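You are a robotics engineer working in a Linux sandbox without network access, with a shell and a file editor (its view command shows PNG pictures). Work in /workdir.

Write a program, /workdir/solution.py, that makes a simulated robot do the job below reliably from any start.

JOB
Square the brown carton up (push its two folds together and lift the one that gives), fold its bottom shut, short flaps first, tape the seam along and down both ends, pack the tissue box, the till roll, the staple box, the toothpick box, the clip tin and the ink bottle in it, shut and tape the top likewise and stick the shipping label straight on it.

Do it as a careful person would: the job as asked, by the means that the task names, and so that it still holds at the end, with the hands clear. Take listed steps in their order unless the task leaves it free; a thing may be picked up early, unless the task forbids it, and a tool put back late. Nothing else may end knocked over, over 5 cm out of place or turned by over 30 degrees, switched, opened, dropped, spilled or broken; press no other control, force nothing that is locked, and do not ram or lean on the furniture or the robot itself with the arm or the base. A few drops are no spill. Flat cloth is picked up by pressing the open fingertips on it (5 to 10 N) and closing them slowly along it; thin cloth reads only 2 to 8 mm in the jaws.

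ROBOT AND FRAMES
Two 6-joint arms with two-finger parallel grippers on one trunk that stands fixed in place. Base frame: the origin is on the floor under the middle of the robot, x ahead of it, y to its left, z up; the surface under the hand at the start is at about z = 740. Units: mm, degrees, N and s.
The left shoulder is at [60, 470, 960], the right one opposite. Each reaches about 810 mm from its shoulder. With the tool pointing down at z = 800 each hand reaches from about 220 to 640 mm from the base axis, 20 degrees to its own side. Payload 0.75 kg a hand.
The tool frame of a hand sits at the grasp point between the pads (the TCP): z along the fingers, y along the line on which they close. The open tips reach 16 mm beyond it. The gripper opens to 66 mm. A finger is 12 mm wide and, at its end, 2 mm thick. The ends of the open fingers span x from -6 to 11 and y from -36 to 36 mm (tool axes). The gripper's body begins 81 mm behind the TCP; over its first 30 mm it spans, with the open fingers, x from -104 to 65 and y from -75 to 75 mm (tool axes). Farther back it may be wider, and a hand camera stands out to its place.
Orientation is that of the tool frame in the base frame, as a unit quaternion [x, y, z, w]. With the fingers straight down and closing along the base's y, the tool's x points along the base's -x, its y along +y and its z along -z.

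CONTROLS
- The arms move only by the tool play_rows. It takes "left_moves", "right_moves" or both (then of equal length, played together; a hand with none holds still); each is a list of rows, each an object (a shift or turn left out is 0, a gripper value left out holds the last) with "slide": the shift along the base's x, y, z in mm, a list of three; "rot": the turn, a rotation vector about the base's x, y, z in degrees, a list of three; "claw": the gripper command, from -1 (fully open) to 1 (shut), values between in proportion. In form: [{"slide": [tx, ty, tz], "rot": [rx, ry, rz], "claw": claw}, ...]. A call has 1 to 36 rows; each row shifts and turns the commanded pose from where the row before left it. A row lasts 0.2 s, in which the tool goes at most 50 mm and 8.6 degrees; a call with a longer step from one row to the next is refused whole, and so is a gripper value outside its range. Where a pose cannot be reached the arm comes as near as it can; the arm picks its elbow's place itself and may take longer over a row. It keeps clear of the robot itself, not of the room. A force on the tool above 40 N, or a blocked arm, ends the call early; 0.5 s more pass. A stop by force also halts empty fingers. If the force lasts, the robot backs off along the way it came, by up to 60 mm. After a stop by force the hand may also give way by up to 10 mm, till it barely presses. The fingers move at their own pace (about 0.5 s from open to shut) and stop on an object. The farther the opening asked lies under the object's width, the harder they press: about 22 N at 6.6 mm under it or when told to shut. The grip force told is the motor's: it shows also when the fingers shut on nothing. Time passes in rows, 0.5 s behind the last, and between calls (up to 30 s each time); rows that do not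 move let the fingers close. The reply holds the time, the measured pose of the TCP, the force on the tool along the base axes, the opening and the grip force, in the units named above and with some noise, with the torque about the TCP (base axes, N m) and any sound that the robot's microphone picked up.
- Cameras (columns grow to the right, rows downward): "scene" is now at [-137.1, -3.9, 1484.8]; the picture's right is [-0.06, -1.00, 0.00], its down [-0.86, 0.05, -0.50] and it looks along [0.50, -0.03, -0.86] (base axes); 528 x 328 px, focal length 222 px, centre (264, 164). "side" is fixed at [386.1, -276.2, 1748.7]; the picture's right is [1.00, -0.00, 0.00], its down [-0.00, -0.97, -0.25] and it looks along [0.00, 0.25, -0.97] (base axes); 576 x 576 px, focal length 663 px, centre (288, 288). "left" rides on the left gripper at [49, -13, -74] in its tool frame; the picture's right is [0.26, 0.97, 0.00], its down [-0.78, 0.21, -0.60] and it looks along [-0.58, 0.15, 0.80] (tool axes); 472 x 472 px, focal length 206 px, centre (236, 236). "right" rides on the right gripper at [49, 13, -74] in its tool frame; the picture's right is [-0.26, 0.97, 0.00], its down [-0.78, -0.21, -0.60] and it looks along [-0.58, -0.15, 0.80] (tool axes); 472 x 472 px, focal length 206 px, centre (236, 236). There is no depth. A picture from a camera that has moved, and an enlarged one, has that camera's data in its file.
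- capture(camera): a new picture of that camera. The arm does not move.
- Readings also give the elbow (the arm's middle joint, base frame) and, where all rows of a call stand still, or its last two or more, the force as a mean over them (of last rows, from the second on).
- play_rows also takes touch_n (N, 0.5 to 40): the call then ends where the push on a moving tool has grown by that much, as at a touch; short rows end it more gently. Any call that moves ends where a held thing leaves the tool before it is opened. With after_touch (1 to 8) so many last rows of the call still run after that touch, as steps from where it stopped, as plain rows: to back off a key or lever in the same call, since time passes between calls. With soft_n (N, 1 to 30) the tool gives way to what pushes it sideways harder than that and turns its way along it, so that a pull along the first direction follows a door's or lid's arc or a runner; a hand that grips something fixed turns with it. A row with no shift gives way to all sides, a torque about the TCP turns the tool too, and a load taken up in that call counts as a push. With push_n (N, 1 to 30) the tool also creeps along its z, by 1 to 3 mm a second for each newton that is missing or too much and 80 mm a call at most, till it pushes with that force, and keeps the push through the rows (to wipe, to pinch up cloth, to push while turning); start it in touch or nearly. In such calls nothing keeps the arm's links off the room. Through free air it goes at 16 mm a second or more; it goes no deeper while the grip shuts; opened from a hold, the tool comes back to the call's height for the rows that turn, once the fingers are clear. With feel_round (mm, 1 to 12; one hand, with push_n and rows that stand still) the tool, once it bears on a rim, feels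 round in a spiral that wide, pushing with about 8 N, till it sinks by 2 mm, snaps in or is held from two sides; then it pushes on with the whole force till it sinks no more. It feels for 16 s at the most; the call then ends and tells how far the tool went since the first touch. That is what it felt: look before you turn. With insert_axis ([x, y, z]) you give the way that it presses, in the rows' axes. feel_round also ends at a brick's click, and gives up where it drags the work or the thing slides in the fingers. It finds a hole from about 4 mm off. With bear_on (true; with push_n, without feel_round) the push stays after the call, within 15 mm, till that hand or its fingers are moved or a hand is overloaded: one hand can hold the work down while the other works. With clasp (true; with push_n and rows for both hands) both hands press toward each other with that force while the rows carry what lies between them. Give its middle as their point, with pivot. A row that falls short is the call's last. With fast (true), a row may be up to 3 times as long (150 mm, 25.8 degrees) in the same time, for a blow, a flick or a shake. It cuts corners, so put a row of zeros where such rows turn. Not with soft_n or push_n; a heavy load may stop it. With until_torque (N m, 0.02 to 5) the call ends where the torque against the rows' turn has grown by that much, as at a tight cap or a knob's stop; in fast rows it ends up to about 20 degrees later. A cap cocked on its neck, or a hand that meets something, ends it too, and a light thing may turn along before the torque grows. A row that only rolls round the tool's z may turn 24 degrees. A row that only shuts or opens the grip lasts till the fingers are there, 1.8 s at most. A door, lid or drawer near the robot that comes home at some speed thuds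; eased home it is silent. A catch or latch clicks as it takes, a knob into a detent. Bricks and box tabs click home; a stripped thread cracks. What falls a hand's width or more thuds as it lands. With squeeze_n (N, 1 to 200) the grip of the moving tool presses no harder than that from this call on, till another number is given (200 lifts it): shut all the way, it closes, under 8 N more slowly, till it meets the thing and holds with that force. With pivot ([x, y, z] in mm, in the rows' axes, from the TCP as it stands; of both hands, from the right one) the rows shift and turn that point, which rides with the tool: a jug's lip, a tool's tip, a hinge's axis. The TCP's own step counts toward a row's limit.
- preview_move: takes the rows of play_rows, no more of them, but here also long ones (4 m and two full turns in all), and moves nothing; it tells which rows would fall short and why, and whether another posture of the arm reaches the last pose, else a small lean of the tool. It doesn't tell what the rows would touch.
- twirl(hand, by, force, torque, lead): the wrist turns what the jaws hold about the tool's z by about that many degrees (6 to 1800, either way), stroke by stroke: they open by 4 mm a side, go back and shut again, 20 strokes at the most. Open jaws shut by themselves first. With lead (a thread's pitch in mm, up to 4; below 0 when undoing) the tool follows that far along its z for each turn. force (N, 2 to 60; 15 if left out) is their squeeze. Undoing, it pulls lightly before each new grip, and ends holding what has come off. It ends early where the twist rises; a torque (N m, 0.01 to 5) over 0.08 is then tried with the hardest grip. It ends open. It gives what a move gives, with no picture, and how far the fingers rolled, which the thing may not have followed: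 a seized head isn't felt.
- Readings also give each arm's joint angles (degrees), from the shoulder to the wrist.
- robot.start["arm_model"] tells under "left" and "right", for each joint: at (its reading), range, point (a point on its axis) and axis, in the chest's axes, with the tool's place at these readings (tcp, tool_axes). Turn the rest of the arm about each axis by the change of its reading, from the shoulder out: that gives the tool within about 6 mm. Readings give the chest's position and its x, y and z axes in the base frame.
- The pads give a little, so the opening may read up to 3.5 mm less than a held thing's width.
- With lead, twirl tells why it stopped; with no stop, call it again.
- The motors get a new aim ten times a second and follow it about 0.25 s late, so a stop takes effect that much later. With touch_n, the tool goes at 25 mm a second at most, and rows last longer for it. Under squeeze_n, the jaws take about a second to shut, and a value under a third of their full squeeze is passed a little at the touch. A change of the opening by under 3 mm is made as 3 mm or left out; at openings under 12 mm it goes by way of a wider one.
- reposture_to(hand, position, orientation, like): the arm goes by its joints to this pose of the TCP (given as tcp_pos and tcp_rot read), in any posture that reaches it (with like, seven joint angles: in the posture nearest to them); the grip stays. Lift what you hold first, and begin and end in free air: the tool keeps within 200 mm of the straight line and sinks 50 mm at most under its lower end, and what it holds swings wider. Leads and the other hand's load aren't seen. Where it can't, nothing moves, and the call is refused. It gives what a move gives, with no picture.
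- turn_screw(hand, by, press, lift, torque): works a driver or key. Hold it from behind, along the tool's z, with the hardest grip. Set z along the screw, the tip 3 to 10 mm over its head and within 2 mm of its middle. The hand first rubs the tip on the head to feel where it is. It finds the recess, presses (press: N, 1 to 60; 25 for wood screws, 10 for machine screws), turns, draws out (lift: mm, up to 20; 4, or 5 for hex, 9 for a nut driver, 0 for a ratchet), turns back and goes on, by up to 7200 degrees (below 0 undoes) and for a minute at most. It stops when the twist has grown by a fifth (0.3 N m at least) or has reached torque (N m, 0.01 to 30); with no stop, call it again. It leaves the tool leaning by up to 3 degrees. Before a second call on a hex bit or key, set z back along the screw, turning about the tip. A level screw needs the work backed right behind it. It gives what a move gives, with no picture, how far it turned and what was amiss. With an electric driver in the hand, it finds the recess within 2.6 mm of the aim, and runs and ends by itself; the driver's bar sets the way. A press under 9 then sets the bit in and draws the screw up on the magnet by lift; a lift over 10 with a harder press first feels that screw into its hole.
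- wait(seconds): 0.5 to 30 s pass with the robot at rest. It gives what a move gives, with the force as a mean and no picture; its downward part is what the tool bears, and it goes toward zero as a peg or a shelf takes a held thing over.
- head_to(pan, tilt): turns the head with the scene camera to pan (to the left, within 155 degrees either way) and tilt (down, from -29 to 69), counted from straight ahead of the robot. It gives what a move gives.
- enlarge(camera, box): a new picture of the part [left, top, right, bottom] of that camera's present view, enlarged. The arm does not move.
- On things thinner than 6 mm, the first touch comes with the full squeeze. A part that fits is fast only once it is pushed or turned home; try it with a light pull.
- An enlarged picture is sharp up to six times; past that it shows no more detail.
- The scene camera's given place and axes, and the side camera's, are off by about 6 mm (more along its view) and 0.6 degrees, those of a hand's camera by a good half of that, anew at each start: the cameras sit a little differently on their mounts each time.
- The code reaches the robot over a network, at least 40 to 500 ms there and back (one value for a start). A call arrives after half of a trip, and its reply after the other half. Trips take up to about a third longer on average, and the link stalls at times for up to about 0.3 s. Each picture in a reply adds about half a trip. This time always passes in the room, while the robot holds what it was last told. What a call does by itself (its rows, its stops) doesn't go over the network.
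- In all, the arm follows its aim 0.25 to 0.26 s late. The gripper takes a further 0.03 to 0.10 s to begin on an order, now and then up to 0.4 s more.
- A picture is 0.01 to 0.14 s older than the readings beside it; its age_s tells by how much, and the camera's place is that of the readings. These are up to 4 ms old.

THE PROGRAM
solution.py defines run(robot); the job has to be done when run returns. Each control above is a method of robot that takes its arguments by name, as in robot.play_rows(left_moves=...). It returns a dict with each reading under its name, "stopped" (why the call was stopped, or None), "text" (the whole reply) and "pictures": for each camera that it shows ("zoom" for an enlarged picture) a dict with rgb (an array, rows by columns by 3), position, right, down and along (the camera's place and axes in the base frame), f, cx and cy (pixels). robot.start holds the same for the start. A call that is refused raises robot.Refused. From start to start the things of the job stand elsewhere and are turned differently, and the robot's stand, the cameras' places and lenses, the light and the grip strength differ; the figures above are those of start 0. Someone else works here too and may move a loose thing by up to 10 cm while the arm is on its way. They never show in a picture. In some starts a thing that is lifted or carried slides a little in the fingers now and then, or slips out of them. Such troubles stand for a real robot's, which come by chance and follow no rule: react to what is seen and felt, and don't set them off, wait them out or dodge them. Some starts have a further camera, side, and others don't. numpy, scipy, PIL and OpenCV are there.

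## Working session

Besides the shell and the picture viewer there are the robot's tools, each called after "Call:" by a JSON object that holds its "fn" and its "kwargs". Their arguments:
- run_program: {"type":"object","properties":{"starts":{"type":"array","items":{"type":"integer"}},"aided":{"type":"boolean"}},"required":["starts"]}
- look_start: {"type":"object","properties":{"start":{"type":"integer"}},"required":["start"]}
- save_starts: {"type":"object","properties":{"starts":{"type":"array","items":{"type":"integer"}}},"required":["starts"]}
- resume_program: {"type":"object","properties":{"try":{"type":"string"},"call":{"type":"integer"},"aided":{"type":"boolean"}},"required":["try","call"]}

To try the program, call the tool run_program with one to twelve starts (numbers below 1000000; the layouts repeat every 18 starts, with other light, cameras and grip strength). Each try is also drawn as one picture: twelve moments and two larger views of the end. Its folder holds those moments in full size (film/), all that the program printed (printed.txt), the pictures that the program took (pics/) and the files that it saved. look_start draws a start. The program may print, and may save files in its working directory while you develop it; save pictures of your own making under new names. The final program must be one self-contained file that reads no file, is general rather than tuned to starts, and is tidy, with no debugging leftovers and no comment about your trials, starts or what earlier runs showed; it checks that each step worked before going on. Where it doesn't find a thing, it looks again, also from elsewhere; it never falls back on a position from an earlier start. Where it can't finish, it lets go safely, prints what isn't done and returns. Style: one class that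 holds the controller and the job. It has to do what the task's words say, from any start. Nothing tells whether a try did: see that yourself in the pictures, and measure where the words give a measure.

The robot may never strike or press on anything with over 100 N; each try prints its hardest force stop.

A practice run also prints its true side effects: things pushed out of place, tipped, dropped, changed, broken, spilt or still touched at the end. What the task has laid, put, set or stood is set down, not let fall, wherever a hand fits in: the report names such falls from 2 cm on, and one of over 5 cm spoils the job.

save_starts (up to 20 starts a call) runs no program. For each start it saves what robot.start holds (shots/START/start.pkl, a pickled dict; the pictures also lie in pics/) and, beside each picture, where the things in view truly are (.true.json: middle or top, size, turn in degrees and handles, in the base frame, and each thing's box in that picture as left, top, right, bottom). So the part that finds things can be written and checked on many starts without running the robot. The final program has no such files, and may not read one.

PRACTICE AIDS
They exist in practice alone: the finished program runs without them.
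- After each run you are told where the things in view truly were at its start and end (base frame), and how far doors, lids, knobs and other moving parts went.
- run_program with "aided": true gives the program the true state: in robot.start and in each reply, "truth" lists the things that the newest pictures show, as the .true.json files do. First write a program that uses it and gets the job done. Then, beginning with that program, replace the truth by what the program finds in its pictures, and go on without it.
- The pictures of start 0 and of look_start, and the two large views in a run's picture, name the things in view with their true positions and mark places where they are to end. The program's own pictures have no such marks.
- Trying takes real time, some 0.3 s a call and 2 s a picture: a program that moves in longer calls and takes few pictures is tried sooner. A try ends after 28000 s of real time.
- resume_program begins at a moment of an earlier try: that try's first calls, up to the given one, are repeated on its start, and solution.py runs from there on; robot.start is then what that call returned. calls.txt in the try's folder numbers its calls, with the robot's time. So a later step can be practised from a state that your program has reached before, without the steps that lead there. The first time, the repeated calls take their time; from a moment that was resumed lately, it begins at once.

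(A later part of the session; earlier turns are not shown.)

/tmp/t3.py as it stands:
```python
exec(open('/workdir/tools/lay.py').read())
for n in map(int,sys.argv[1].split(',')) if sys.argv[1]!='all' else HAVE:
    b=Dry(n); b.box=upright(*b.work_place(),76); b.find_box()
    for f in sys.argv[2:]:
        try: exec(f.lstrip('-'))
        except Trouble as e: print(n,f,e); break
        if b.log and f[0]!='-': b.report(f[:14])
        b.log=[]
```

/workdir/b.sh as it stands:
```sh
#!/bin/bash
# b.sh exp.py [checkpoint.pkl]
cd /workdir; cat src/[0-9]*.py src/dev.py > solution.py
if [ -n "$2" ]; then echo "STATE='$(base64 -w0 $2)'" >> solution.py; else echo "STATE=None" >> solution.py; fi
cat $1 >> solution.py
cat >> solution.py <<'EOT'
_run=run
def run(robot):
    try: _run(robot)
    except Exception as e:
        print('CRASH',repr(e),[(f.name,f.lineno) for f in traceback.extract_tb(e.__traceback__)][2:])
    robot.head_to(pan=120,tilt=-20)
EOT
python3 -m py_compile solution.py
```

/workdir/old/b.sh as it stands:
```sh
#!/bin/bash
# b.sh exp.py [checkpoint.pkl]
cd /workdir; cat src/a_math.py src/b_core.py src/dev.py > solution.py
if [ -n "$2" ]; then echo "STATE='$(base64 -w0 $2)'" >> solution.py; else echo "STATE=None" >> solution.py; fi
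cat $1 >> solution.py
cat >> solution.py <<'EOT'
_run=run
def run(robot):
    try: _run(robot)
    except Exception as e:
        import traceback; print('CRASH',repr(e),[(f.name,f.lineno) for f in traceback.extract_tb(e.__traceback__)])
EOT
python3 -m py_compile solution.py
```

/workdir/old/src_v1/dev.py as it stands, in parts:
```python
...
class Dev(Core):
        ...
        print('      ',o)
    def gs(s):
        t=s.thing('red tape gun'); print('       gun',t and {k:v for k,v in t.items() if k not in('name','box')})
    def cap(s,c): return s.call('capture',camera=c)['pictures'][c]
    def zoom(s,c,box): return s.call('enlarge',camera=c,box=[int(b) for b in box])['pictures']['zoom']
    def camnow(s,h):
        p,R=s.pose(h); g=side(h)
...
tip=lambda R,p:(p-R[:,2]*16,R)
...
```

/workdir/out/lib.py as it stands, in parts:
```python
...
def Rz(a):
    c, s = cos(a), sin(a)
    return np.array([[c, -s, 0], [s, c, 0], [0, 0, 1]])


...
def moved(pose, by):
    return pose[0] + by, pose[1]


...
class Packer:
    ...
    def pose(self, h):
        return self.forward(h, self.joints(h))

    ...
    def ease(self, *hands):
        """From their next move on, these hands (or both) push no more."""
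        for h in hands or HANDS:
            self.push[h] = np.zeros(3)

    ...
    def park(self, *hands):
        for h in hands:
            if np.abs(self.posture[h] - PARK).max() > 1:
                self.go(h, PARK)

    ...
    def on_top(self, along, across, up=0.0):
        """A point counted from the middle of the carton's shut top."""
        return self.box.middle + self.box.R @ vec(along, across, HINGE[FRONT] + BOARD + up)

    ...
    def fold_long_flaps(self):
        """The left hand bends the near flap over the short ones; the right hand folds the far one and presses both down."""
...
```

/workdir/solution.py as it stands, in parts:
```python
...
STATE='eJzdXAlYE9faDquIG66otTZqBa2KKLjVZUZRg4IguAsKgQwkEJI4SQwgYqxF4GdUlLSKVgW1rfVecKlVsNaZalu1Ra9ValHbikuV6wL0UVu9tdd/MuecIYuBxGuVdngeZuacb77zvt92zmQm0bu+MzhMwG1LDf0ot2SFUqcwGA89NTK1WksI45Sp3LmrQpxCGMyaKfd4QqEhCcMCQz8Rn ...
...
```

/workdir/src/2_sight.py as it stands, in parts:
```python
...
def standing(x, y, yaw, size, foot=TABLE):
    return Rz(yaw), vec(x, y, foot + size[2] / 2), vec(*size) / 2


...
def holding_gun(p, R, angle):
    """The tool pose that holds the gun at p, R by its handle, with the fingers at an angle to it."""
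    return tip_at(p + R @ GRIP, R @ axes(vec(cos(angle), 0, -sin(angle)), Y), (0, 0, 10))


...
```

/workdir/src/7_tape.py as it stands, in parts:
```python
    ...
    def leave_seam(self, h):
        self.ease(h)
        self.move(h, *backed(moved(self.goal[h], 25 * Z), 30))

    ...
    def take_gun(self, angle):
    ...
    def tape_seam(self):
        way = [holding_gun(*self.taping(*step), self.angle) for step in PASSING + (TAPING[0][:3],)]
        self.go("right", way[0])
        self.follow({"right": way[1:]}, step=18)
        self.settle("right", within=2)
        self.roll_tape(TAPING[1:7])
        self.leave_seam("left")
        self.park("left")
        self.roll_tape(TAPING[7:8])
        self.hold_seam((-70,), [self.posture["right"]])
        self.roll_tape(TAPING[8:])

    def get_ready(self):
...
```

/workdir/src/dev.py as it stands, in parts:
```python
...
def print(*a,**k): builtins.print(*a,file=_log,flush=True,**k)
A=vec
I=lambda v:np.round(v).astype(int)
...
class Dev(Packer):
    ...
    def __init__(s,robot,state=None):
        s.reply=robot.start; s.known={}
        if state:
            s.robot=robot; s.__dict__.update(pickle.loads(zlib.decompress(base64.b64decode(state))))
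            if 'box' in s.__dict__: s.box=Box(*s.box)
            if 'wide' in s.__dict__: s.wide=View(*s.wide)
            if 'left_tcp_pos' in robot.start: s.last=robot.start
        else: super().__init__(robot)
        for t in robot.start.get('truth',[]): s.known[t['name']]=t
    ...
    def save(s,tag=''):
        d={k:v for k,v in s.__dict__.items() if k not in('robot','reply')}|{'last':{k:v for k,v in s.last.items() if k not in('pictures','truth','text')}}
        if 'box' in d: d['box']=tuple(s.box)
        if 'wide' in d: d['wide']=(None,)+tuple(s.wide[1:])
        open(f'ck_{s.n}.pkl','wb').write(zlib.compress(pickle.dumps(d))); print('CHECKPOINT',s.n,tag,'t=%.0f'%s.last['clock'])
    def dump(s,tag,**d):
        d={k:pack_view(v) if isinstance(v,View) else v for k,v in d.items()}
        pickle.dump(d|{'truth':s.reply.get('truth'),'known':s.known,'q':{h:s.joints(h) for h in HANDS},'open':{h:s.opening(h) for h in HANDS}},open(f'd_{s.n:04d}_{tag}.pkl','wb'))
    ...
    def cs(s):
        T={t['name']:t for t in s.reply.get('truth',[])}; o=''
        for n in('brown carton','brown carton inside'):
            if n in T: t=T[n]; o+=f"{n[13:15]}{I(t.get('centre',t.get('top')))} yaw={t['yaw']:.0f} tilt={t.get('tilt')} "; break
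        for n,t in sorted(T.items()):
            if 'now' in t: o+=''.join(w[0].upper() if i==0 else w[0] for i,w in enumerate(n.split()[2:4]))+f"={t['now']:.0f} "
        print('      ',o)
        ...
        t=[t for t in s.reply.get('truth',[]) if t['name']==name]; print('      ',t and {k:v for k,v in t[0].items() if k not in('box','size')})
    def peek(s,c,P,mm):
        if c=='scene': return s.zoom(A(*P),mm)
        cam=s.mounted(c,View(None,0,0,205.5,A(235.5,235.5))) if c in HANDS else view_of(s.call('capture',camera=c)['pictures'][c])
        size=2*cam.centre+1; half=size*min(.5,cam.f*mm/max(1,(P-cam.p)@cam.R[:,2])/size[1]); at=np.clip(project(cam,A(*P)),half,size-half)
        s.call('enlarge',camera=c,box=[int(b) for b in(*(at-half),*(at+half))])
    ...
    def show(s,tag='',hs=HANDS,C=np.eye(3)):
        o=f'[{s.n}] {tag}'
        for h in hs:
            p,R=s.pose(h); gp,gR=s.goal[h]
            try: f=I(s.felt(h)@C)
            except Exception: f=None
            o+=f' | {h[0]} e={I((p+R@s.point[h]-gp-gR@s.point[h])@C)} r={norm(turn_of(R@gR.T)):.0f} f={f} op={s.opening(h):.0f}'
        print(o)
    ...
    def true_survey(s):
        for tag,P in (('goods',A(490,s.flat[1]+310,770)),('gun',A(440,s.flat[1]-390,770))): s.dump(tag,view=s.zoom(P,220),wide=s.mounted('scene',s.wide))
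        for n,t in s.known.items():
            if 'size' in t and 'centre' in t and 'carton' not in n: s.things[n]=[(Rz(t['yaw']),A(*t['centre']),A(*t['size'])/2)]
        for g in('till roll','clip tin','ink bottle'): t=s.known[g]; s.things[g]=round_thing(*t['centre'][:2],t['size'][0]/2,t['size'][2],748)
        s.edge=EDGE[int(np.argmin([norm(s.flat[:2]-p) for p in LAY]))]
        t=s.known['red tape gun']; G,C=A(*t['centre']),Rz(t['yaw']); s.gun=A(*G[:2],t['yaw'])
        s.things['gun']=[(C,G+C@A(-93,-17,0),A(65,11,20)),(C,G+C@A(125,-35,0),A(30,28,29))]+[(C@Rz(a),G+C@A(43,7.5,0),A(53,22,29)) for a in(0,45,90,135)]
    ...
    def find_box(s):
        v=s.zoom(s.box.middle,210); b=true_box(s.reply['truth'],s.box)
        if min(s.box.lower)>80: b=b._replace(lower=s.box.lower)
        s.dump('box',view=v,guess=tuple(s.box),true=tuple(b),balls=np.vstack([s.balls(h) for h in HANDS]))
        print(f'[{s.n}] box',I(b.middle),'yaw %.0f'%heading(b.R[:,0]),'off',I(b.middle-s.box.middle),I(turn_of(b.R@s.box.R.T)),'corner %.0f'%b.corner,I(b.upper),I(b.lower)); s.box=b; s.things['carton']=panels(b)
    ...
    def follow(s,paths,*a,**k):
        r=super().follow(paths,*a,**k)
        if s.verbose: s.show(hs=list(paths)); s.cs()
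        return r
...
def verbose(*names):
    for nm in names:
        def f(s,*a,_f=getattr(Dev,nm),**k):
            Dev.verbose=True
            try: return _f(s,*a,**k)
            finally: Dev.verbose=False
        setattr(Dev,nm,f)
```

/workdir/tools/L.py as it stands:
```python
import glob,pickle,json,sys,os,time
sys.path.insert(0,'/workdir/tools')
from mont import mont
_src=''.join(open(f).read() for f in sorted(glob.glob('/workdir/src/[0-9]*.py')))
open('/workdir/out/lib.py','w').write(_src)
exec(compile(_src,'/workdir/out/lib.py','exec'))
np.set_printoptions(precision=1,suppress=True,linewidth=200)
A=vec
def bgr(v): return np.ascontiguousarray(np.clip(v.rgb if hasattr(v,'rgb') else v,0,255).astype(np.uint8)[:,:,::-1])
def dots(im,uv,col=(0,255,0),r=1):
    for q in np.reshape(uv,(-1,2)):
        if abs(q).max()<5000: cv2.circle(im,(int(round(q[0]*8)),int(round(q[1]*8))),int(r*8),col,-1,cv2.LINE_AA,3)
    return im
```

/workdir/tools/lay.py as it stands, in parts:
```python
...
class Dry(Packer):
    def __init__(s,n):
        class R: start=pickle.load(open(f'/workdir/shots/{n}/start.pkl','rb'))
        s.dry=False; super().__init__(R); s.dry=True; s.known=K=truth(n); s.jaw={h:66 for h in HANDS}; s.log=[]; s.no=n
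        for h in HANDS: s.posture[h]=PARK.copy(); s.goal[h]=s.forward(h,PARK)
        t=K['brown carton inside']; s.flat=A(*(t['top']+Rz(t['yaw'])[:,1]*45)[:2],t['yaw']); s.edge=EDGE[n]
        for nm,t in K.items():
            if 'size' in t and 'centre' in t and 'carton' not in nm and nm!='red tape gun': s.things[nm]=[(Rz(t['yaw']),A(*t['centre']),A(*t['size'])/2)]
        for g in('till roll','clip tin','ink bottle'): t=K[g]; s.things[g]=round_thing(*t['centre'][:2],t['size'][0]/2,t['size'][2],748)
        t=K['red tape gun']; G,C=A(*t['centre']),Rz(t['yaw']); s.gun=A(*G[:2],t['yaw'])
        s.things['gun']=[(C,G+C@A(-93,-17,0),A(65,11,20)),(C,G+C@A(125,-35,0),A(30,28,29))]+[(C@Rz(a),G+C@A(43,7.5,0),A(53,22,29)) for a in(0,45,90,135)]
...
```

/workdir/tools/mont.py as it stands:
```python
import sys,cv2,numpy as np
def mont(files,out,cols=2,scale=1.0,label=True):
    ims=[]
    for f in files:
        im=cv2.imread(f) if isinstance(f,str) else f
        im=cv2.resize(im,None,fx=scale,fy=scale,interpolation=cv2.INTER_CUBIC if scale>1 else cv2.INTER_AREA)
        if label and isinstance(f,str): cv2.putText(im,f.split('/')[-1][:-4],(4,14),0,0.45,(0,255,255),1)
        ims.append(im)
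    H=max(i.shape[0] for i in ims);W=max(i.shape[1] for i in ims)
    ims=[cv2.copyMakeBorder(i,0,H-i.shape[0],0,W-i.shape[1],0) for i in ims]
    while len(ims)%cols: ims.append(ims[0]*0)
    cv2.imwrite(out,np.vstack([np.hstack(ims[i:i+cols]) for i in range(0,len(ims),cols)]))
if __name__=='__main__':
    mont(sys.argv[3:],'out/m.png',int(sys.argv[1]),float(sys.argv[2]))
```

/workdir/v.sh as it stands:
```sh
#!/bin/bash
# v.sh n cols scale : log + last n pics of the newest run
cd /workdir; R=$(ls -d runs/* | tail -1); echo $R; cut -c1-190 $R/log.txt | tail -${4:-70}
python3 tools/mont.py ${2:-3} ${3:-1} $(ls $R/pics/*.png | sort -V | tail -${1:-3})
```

```bash
cd /workdir && python3 - <<'EOF'
s=open('/workdir/src/7_tape.py').read()
s=s.replace('''        self.leave_seam("left")
        self.park("left")
''','''        self.ease("left")
        self.follow({"left": [moved(self.goal["left"], self.box.R @ by) for by in ((0, -10, 25), (0, -100, 25), (-220, -100, 25))]})
''')
open('/workdir/src/7_tape.py','w').write(s)
EOF
python3 /tmp/t3.py 0,3,4,13 '-b.fold_short_flaps()' '-b.fold_long_flaps()' '-a=b.get_ready();b.note=str(a)' '-b.grip=lambda h,o:Dry.grip(b,h,22); b.take_gun(a)' 'b.tape_seam()'
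python3 - <<'EOF'
s=open('/workdir/src/dev.py').read()
s=s.replace("    def peek(",'''    def gs(s):
        t=[t for t in s.reply.get('truth',[]) if t['name']=='red tape gun']
        if t and len(s.held['right']):
            p,R=s.pose('right'); a,A_=holding_gun(np.zeros(3),np.eye(3),s.angle); G=R@A_.T; print('       gun off',I((A(*t[0]['centre'])-p+G@a)@G),t[0]['yaw'],t[0]['tilt'],'roller',I((s.tip('right')-s.on_top(0,0))@s.box.R),'low',t[0]['foot_top_z'][0])
    def peek(''').replace("if s.verbose: s.show(hs=list(paths)); s.cs()","if s.verbose: s.show(hs=list(paths),C=s.box.R); s.cs(); s.gs()")
s=s.replace("if 'now' in t: o+=","if 'now' in t and abs(t['now']-90)>2.5 and abs(t['now'])>2.5: o+=")
open('/workdir/src/dev.py','w').write(s)
EOF
cat > e.py <<'EOF'
verbose('tape_seam')
def run(robot):
    b=Dev(robot,STATE); b.fold_long_flaps(); b.find_box(); a=b.get_ready(); print(a); b.find_box(); b.save(); print(b.take_gun(a)); b.dump('held',view=b.zoom(b.tip('right')+Z*100,170)); b.gs(); b.save(); b.tape_seam(); b.find_box(); b.save()
EOF
./b.sh e.py runs/066_start10/ck_174.pkl
```

```text
0 b.tape_seam() | l sl 12@0/160 [ 74 58 38 -56 52 72] q2max 119 cl 114 trunk | r sl 18@23/160 [ 60 23 42 -30 86 64] q2max 147 cl 83 tape gu arms -0@43 -40
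3 b.tape_seam() | l sl 17@0/164 [ 73 53 45 -51 52 70] q2max 120 cl 121 trunk | r sl 21@144/164 [-39 -17 157 94 66 -68] q2max 157 cl 90 tape gu arms 1@47 -50
4 b.tape_seam() | l sl 10@0/165 [ 68 60 34 -46 40 56] q2max 118 cl 111 trunk | r sl 18@26/165 [ 58 26 42 -39 78 66] q2max 147 cl 81 tape gu arms 2@46 -50
13 b.tape_seam() | l sl 13@0/164 [ 75 57 39 -57 52 73] q2max 119 cl 114 trunk | r sl 19@27/164 [ 60 22 43 -31 85 65] q2max 148 cl 54 label f arms -0@47 -40
```

Call:
{"fn": "resume_program", "kwargs": {"try": "066_start10", "call": 174, "aided": true}}

```text
start 10: the program ran to its end; ended at 394 s after 21 calls; force stops 0; side effects: tc carton back bottom is still touched; tc carton front bottom is still touched; picture: runs/067_start10/film.png
truly, at the start (base frame, mm): tissue box middle [453.0, 236.0, 768.0], turned 7.0 degrees; brown carton inside top [436.0, -119.0, 823.0], turned -101.0 degrees; till roll middle [473.0, 81.0, 776.0], turned -83.0 degrees; staple box middle [357.0, 224.0, 761.0], turned 7.0 degrees; toothpick box middle [377.0, 69.0, 763.0], turned 7.0 degrees; clip tin middle [367.0, 146.0, 762.0], turned -83.0 degrees; ink bottle middle [463.0, 159.0, 779.0], turned -83.0 degrees; shipping label middle [577.0, 173.0, 823.0], turned -83.0 degrees; brown carton left bottom flap middle [399.0, -86.0, 748.0], turned to 0.0 degrees (shut 90.0, open 0.0); brown carton front bottom flap middle [390.0, -110.0, 742.0], turned to 0.0 degrees (shut 90.0, open 0.0); goods board middle [498.0, 163.0, 744.0], turned -83.0 degrees; brown carton left wall middle [485.0, -103.0, 748.0], turned to 2.0 degrees (shut 90.0, open 0.0); brown carton back bottom flap middle [359.0, -267.0, 751.0], turned to 0.0 degrees (shut 90.0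, open 0.0); brown carton back wall middle [449.0, -285.0, 751.0], turned to 178.0 degrees (shut 90.0, open 0.0); label feeder middle [603.0, 176.0, 785.0], turned -83.0 degrees; brown carton left top flap middle [570.0, -120.0, 748.0], turned to 0.0 degrees (shut 90.0, open 0.0)
truly, at the end (base frame, mm): brown carton middle [291.0, -169.0, 871.0], turned -97.0 degrees; tissue box middle [453.0, 238.0, 768.0], turned 7.0 degrees; brown carton inside top [373.0, -179.0, 916.0], turned -97.0 degrees; till roll middle [472.0, 83.0, 776.0], turned -83.0 degrees; staple box middle [357.0, 227.0, 761.0], turned 7.0 degrees; toothpick box middle [375.0, 72.0, 763.0], turned 7.0 degrees; clip tin middle [366.0, 150.0, 762.0], turned -83.0 degrees; ink bottle middle [462.0, 161.0, 779.0], turned -83.0 degrees; shipping label middle [577.0, 174.0, 823.0], turned -83.0 degrees; brown carton front bottom flap middle [332.0, -174.0, 922.0], turned to 90.0 degrees (shut 90.0, open 0.0); brown carton back bottom flap middle [414.0, -181.0, 922.0], turned to 90.3 degrees (shut 90.0, open 0.0); brown carton left bottom flap middle [382.0, -112.0, 918.0], turned to 90.0 degrees (shut 90.0, open 0.0); brown carton right bottom flap middle [364.0, -243.0, 918.0], turned to 90.0 degrees (shut 90.0, open 0.0); brown carton back wall middle [454.0, -186.0, 871.0], turned to 88.8 degrees (shut 90.0, open 0.0); brown carton left wall middle [386.0, -71.0, 871.0], turned to 91.2 degrees (shut 90.0, open 0.0); brown carton right wall middle [360.0, -283.0, 871.0], turned to 91.2 degrees (shut 90.0, open 0.0)
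truly, parts that move: brown carton left bottom flap turns from 90 (shut) to 0 (open) degrees: 0 at the start, -0.5 to 97.7 on the way, 90 at the end; brown carton front bottom flap turns from 90 (shut) to 0 (open) degrees: 0 at the start, -1.6 to 90.3 on the way, 90 at the end; brown carton left wall turns from 90 (shut) to 0 (open) degrees: 2 at the start, 2 to 92.3 on the way, 91.2 at the end; brown carton back bottom flap turns from 90 (shut) to 0 (open) degrees: 0 at the start, -0.8 to 90.3 on the way, 90.3 at the end; brown carton back wall turns from 90 (shut) to 0 (open) degrees: 178 at the start, 87.7 to 178 on the way, 88.8 at the end; brown carton left top flap turns from 90 (shut) to 0 (open) degrees: 0 at the start, 0 to 0 on the way, 0 at the end; brown carton right bottom flap turns from 90 (shut) to 0 (open) degrees: 0.7 at the start, 0.7 to 104.2 on the way, 90 at the end; brown carton right wall turns from 90 (shut) to 0 (open) degrees: 74.5 at the start, 74.5 to 92.3 on the way, 91.2 at the end
```

```bash
cd /workdir && ./v.sh 4 2 1 90
```

```text
runs/067_start10
[187] box [ 373 -177  871] yaw -97 off [-7 -1  0] [ 0  0 -6] corner 91 [90 90 90 90] [0 0 0 0]
-40
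[194] box [ 373 -177  871] yaw -97 off [-1  0  0] [0 0 0] corner 91 [90 90 90 90] [0 0 0 0]
CHECKPOINT 194  t=391
CRASH RuntimeError('the right hand finds no way to the tape gun') [('take_gun', 1133), ('choose', 691)]
```

View /workdir/out/m.png

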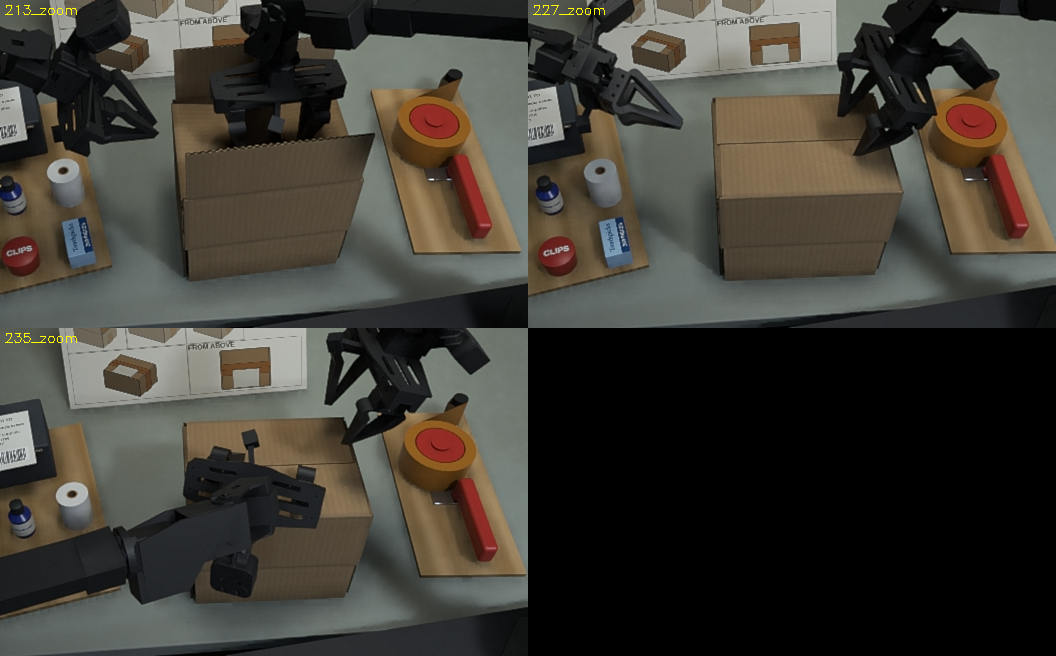

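```bash
cd /workdir && sed -i "s/and 'carton' not in n: s.things\[n\]/and 'carton' not in n and n!='red tape gun': s.things[n]/; s/            if 'box' in s.__dict__: s.box=Box(\*s.box)/            s.things.pop('red tape gun',0)\n&/" src/dev.py && python3 - <<'EOF'
s=open('/workdir/tools/lay.py').read()
s=s.replace("        for nm,t in K.items():","        m=A(*s.flat[:2],0)+Rz(s.flat[2])[:,0]*80; s.things['sheet']=[standing(m[0]+330,m[1],0,(200,600,400))]\n        for nm,t in K.items():")
open('/workdir/tools/lay.py','w').write(s)
EOF
cat > e.py <<'EOF'
verbose('tape_seam')
def run(robot):
    b=Dev(robot,STATE); print(b.take_gun(-40)); b.dump('held',view=b.zoom(b.tip('right')+Z*100,170)); b.gs(); b.save(); b.tape_seam(); b.find_box(); b.save()
EOF
./b.sh e.py runs/067_start10/ck_194.pkl
```

```text
(no output)
```

Call:
{"fn": "resume_program", "kwargs": {"try": "067_start10", "call": 194, "aided": true}}

```text
start 10: the program ran to its end; ended at 472 s after 39 calls; force stops 0; side effects: tc carton front bottom is still touched; tc gun is still touched; tc carton back bottom is still touched; picture: runs/068_start10/film.png
truly, at the start (base frame, mm): tissue box middle [453.0, 236.0, 768.0], turned 7.0 degrees; brown carton inside top [436.0, -119.0, 823.0], turned -101.0 degrees; till roll middle [473.0, 81.0, 776.0], turned -83.0 degrees; staple box middle [357.0, 224.0, 761.0], turned 7.0 degrees; toothpick box middle [377.0, 69.0, 763.0], turned 7.0 degrees; clip tin middle [367.0, 146.0, 762.0], turned -83.0 degrees; ink bottle middle [463.0, 159.0, 779.0], turned -83.0 degrees; shipping label middle [577.0, 173.0, 823.0], turned -83.0 degrees; brown carton left bottom flap middle [399.0, -86.0, 748.0], turned to 0.0 degrees (shut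 90.0, open 0.0); brown carton front bottom flap middle [390.0, -110.0, 742.0], turned to 0.0 degrees (shut 90.0, open 0.0); goods board middle [498.0, 163.0, 744.0], turned -83.0 degrees; brown carton left wall middle [485.0, -103.0, 748.0], turned to 2.0 degrees (shut 90.0, open 0.0); brown carton back bottom flap middle [359.0, -267.0, 751.0], turned to 0.0 degrees (shut 90.0, open 0.0); brown carton back wall middle [449.0, -285.0, 751.0], turned to 178.0 degrees (shut 90.0, open 0.0); label feeder middle [603.0, 176.0, 785.0], turned -83.0 degrees; brown carton left top flap middle [570.0, -120.0, 748.0], turned to 0.0 degrees (shut 90.0, open 0.0)
truly, at the end (base frame, mm): brown carton middle [332.0, -109.0, 871.0], turned -74.0 degrees; tissue box middle [453.0, 238.0, 768.0], turned 7.0 degrees; brown carton inside top [411.0, -87.0, 916.0], turned -74.0 degrees; till roll middle [472.0, 83.0, 776.0], turned -83.0 degrees; staple box middle [357.0, 227.0, 761.0], turned 7.0 degrees; toothpick box middle [376.0, 74.0, 763.0], turned 5.0 degrees; clip tin middle [366.0, 150.0, 762.0], turned -83.0 degrees; ink bottle middle [462.0, 161.0, 779.0], turned -83.0 degrees; shipping label middle [577.0, 174.0, 823.0], turned -83.0 degrees; brown carton front bottom flap middle [369.0, -99.0, 937.0], turned to 68.3 degrees (shut 90.0, open 0.0); brown carton back bottom flap middle [453.0, -82.0, 928.0], turned to 81.0 degrees (shut 90.0, open 0.0); brown carton left bottom flap middle [392.0, -27.0, 919.0], turned to 89.2 degrees (shut 90.0, open 0.0); brown carton right bottom flap middle [431.0, -153.0, 918.0], turned to 89.5 degrees (shut 90.0, open 0.0); red tape gun middle [396.0, -364.0, 1018.0], turned 30.0 degrees; brown carton left wall middle [383.0,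 13.0, 871.0], turned to 87.6 degrees (shut 90.0, open 0.0); brown carton right wall middle [441.0, -193.0, 871.0], turned to 87.6 degrees (shut 90.0, open 0.0)
truly, parts that move: brown carton left bottom flap turns from 90 (shut) to 0 (open) degrees: 0 at the start, 0 to 96.6 on the way, 89.2 at the end; brown carton front bottom flap turns from 90 (shut) to 0 (open) degrees: 0 at the start, -1.6 to 90.3 on the way, 68.3 at the end; brown carton left wall turns from 90 (shut) to 0 (open) degrees: 2 at the start, 2 to 92.3 on the way, 87.6 at the end; brown carton back bottom flap turns from 90 (shut) to 0 (open) degrees: 0 at the start, -0.8 to 90.3 on the way, 81 at the end; brown carton back wall turns from 90 (shut) to 0 (open) degrees: 178 at the start, 87.7 to 178 on the way, 92.2 at the end; brown carton left top flap turns from 90 (shut) to 0 (open) degrees: 0 at the start, 0 to 0 on the way, 0 at the end; brown carton right bottom flap turns from 90 (shut) to 0 (open) degrees: 103.2 at the start, 88.5 to 104.2 on the way, 89.5 at the end; brown carton right wall turns from 90 (shut) to 0 (open) degrees: 87.6 at the start, 87.6 to 92.3 on the way, 87.6 at the end
```

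```bash
cd /workdir && ./v.sh 2 2 1 90
```

```text
runs/068_start10
True
       gun off [-13   9  49] -9.0 52 roller [336 235 -95] low 847.0
CHECKPOINT 206  t=413
[208]  | r e=[-9 -2 12] r=2 f=[0 0 0] op=22
       [ 291 -169  871] yaw=-97 tilt=90 
       gun off [-8  6 43] 2.0 54 roller [-145   -2  -46] low 887.0
[211]  | r e=[19 10 -7] r=3 f=[0 1 0] op=22
       [ 291 -169  871] yaw=-97 tilt=90 
       gun off [-9  7 44] -5.0 54 roller [-102   10  -65] low 870.0
[212]  | r e=[17  9 -9] r=3 f=[-1  1 -1] op=22
       [ 291 -169  871] yaw=-97 tilt=90 
       gun off [-8  7 43] 6.0 55 roller [-104    9  -16] low 917.0
[213]  | r e=[ 20   5 -16] r=4 f=[ 1 -1  1] op=22
       [ 291 -169  871] yaw=-97 tilt=90 
       gun off [-8  6 43] 5.0 55 roller [-98   5 -13] low 919.0
[214]  | r e=[ 13  -1 -18] r=3 f=[ 1 -1  0] op=22
       [ 291 -169  871] yaw=-97 tilt=90 
       gun off [-8  7 44] 6.0 56 roller [-98  -1  -9] low 922.0
[215]  | r e=[ 12 -14 -29] r=5 f=[ 0  0 -1] op=22
       [ 291 -169  871] yaw=-97 tilt=90 
       gun off [-8  7 43] 6.0 58 roller [-90 -14 -17] low 910.0
[216]  | r e=[  8 -19 -32] r=5 f=[ 0  0 -2] op=22
       [ 290 -169  871] yaw=-97 tilt=90 
       gun off [-8  6 44] 7.0 58 roller [-80 -19 -20] low 905.0
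[217]  | l e=[ 2 -3  3] r=1 f=[ 0  2 -5] op=66
       [236   0 899] yaw=-85 tilt=89 Bb=53 Fb=81 
       gun off [-8  6 45] 7.0 59 roller [-81 -22 -22] low 902.0
[218]  | r e=[ 13 -17 -27] r=5 f=[ 0  1 -3] op=22
       [236   1 899] yaw=-85 tilt=89 Bb=53 Fb=81 
       gun off [-8  6 47] 17.0 59 roller [ 83 -17 -15] low 910.0
[222]  | l e=[ 3 -2 12] r=1 f=[ 6  4 -3] op=65
       [ 328 -110  871] yaw=-74 tilt=90 Bb=78 Fb=56 
       gun off [-8  7 46] 17.0 59 roller [ 84 -17 -15] low 910.0
[224]  | r e=[ 17  -2 -19] r=3 f=[-2  2 -5] op=22
       [ 332 -109  871] yaw=-74 tilt=90 Bb=81 Fb=68 
       gun off [-7  5 47] 37.0 64 roller [119  -2  -7] low 918.0
[225]  | r e=[  5  -1 -10] r=1 f=[ 1  0 -1] op=22
       [ 332 -109  871] yaw=-74 tilt=90 Bb=81 Fb=68 
       gun off [-6  5 48] 42.0 70 roller [116  -1  -1] low 918.0
[226]  | r e=[-2  2  3] r=2 f=[-1  1 -2] op=22
       [ 332 -109  871] yaw=-74 tilt=90 Bb=81 Fb=68 
       gun off [-5  4 47] 45.0 75 roller [116   2   5] low 921.0
[227]  | r e=[-6  2  8] r=3 f=[-1  1 -2] op=22
       [ 332 -109  871] yaw=-74 tilt=90 Bb=81 Fb=68 
       gun off [-4  3 48] 45.0 78 roller [115   2   1] low 914.0
[228]  | r e=[-4  0  4] r=3 f=[-3  2 -3] op=22
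       [ 332 -109  871] yaw=-74 tilt=90 Bb=81 Fb=68 
       gun off [-6  3 48] 45.0 78 roller [117   0 -71] low 842.0
[229]  | r e=[-16   1  13] r=5 f=[-4  2 -5] op=22
       [ 332 -109  871] yaw=-74 tilt=90 Bb=81 Fb=68 
       gun off [-6  4 48] 40.0 70 roller [104   1 -62] low 856.0
[230]  | r e=[-26  -7   9] r=6 f=[-2  3 -4] op=22
       [ 332 -109  871] yaw=-74 tilt=90 Bb=81 Fb=68 
       gun off [-7  5 47] 33.0 64 roller [ 94  -7 -66] low 855.0
[231]  | r e=[-4 -1 -2] r=2 f=[1 1 0] op=22
       [ 332 -109  871] yaw=-74 tilt=90 Bb=81 Fb=68 
       gun off [-7  6 47] 30.0 61 roller [146  -1 -62] low 864.0
[232] box [412 -90 871] yaw -74 off [39 87  0] [ 0  0 23] corner 88 [68 90 81 89] [0 0 0 0]
CHECKPOINT 232  t=468
```

View /workdir/out/m.png

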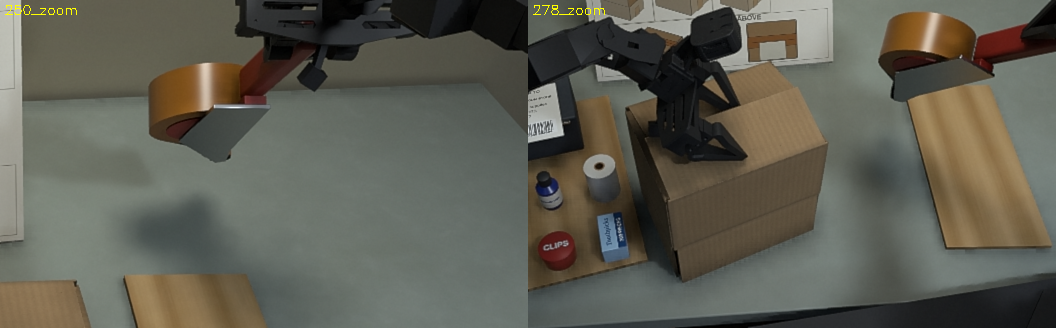

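```bash
cd /workdir && ls && wc -l src/*.py && cat b.sh v.sh e.py
```

```text
__pycache__
b.sh
e.py
kin.py
lib0.py
old
out
pics
runs
shots
solution.py
src
start0
tools
v.sh
  200 src/1_math.py
  282 src/2_sight.py
  249 src/3_motion.py
   93 src/4_look.py
  171 src/5_square.py
   91 src/6_fold.py
   91 src/7_tape.py
  130 src/dev.py
 1307 total
#!/bin/bash
# b.sh exp.py [checkpoint.pkl]
cd /workdir; cat src/[0-9]*.py src/dev.py > solution.py
if [ -n "$2" ]; then echo "STATE='$(base64 -w0 $2)'" >> solution.py; else echo "STATE=None" >> solution.py; fi
cat $1 >> solution.py
cat >> solution.py <<'EOT'
_run=run
def run(robot):
    try: _run(robot)
    except Exception as e:
        print('CRASH',repr(e),[(f.name,f.lineno) for f in traceback.extract_tb(e.__traceback__)][2:])
    robot.head_to(pan=120,tilt=-20)
EOT
python3 -m py_compile solution.py
#!/bin/bash
# v.sh n cols scale : log + last n pics of the newest run
cd /workdir; R=$(ls -d runs/* | tail -1); echo $R; cut -c1-190 $R/log.txt | tail -${4:-70}
python3 tools/mont.py ${2:-3} ${3:-1} $(ls $R/pics/*.png | sort -V | tail -${1:-3})
verbose('tape_seam')
def run(robot):
    b=Dev(robot,STATE); print(b.take_gun(-40)); b.dump('held',view=b.zoom(b.tip('right')+Z*100,170)); b.gs(); b.save(); b.tape_seam(); b.find_box(); b.save()
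```

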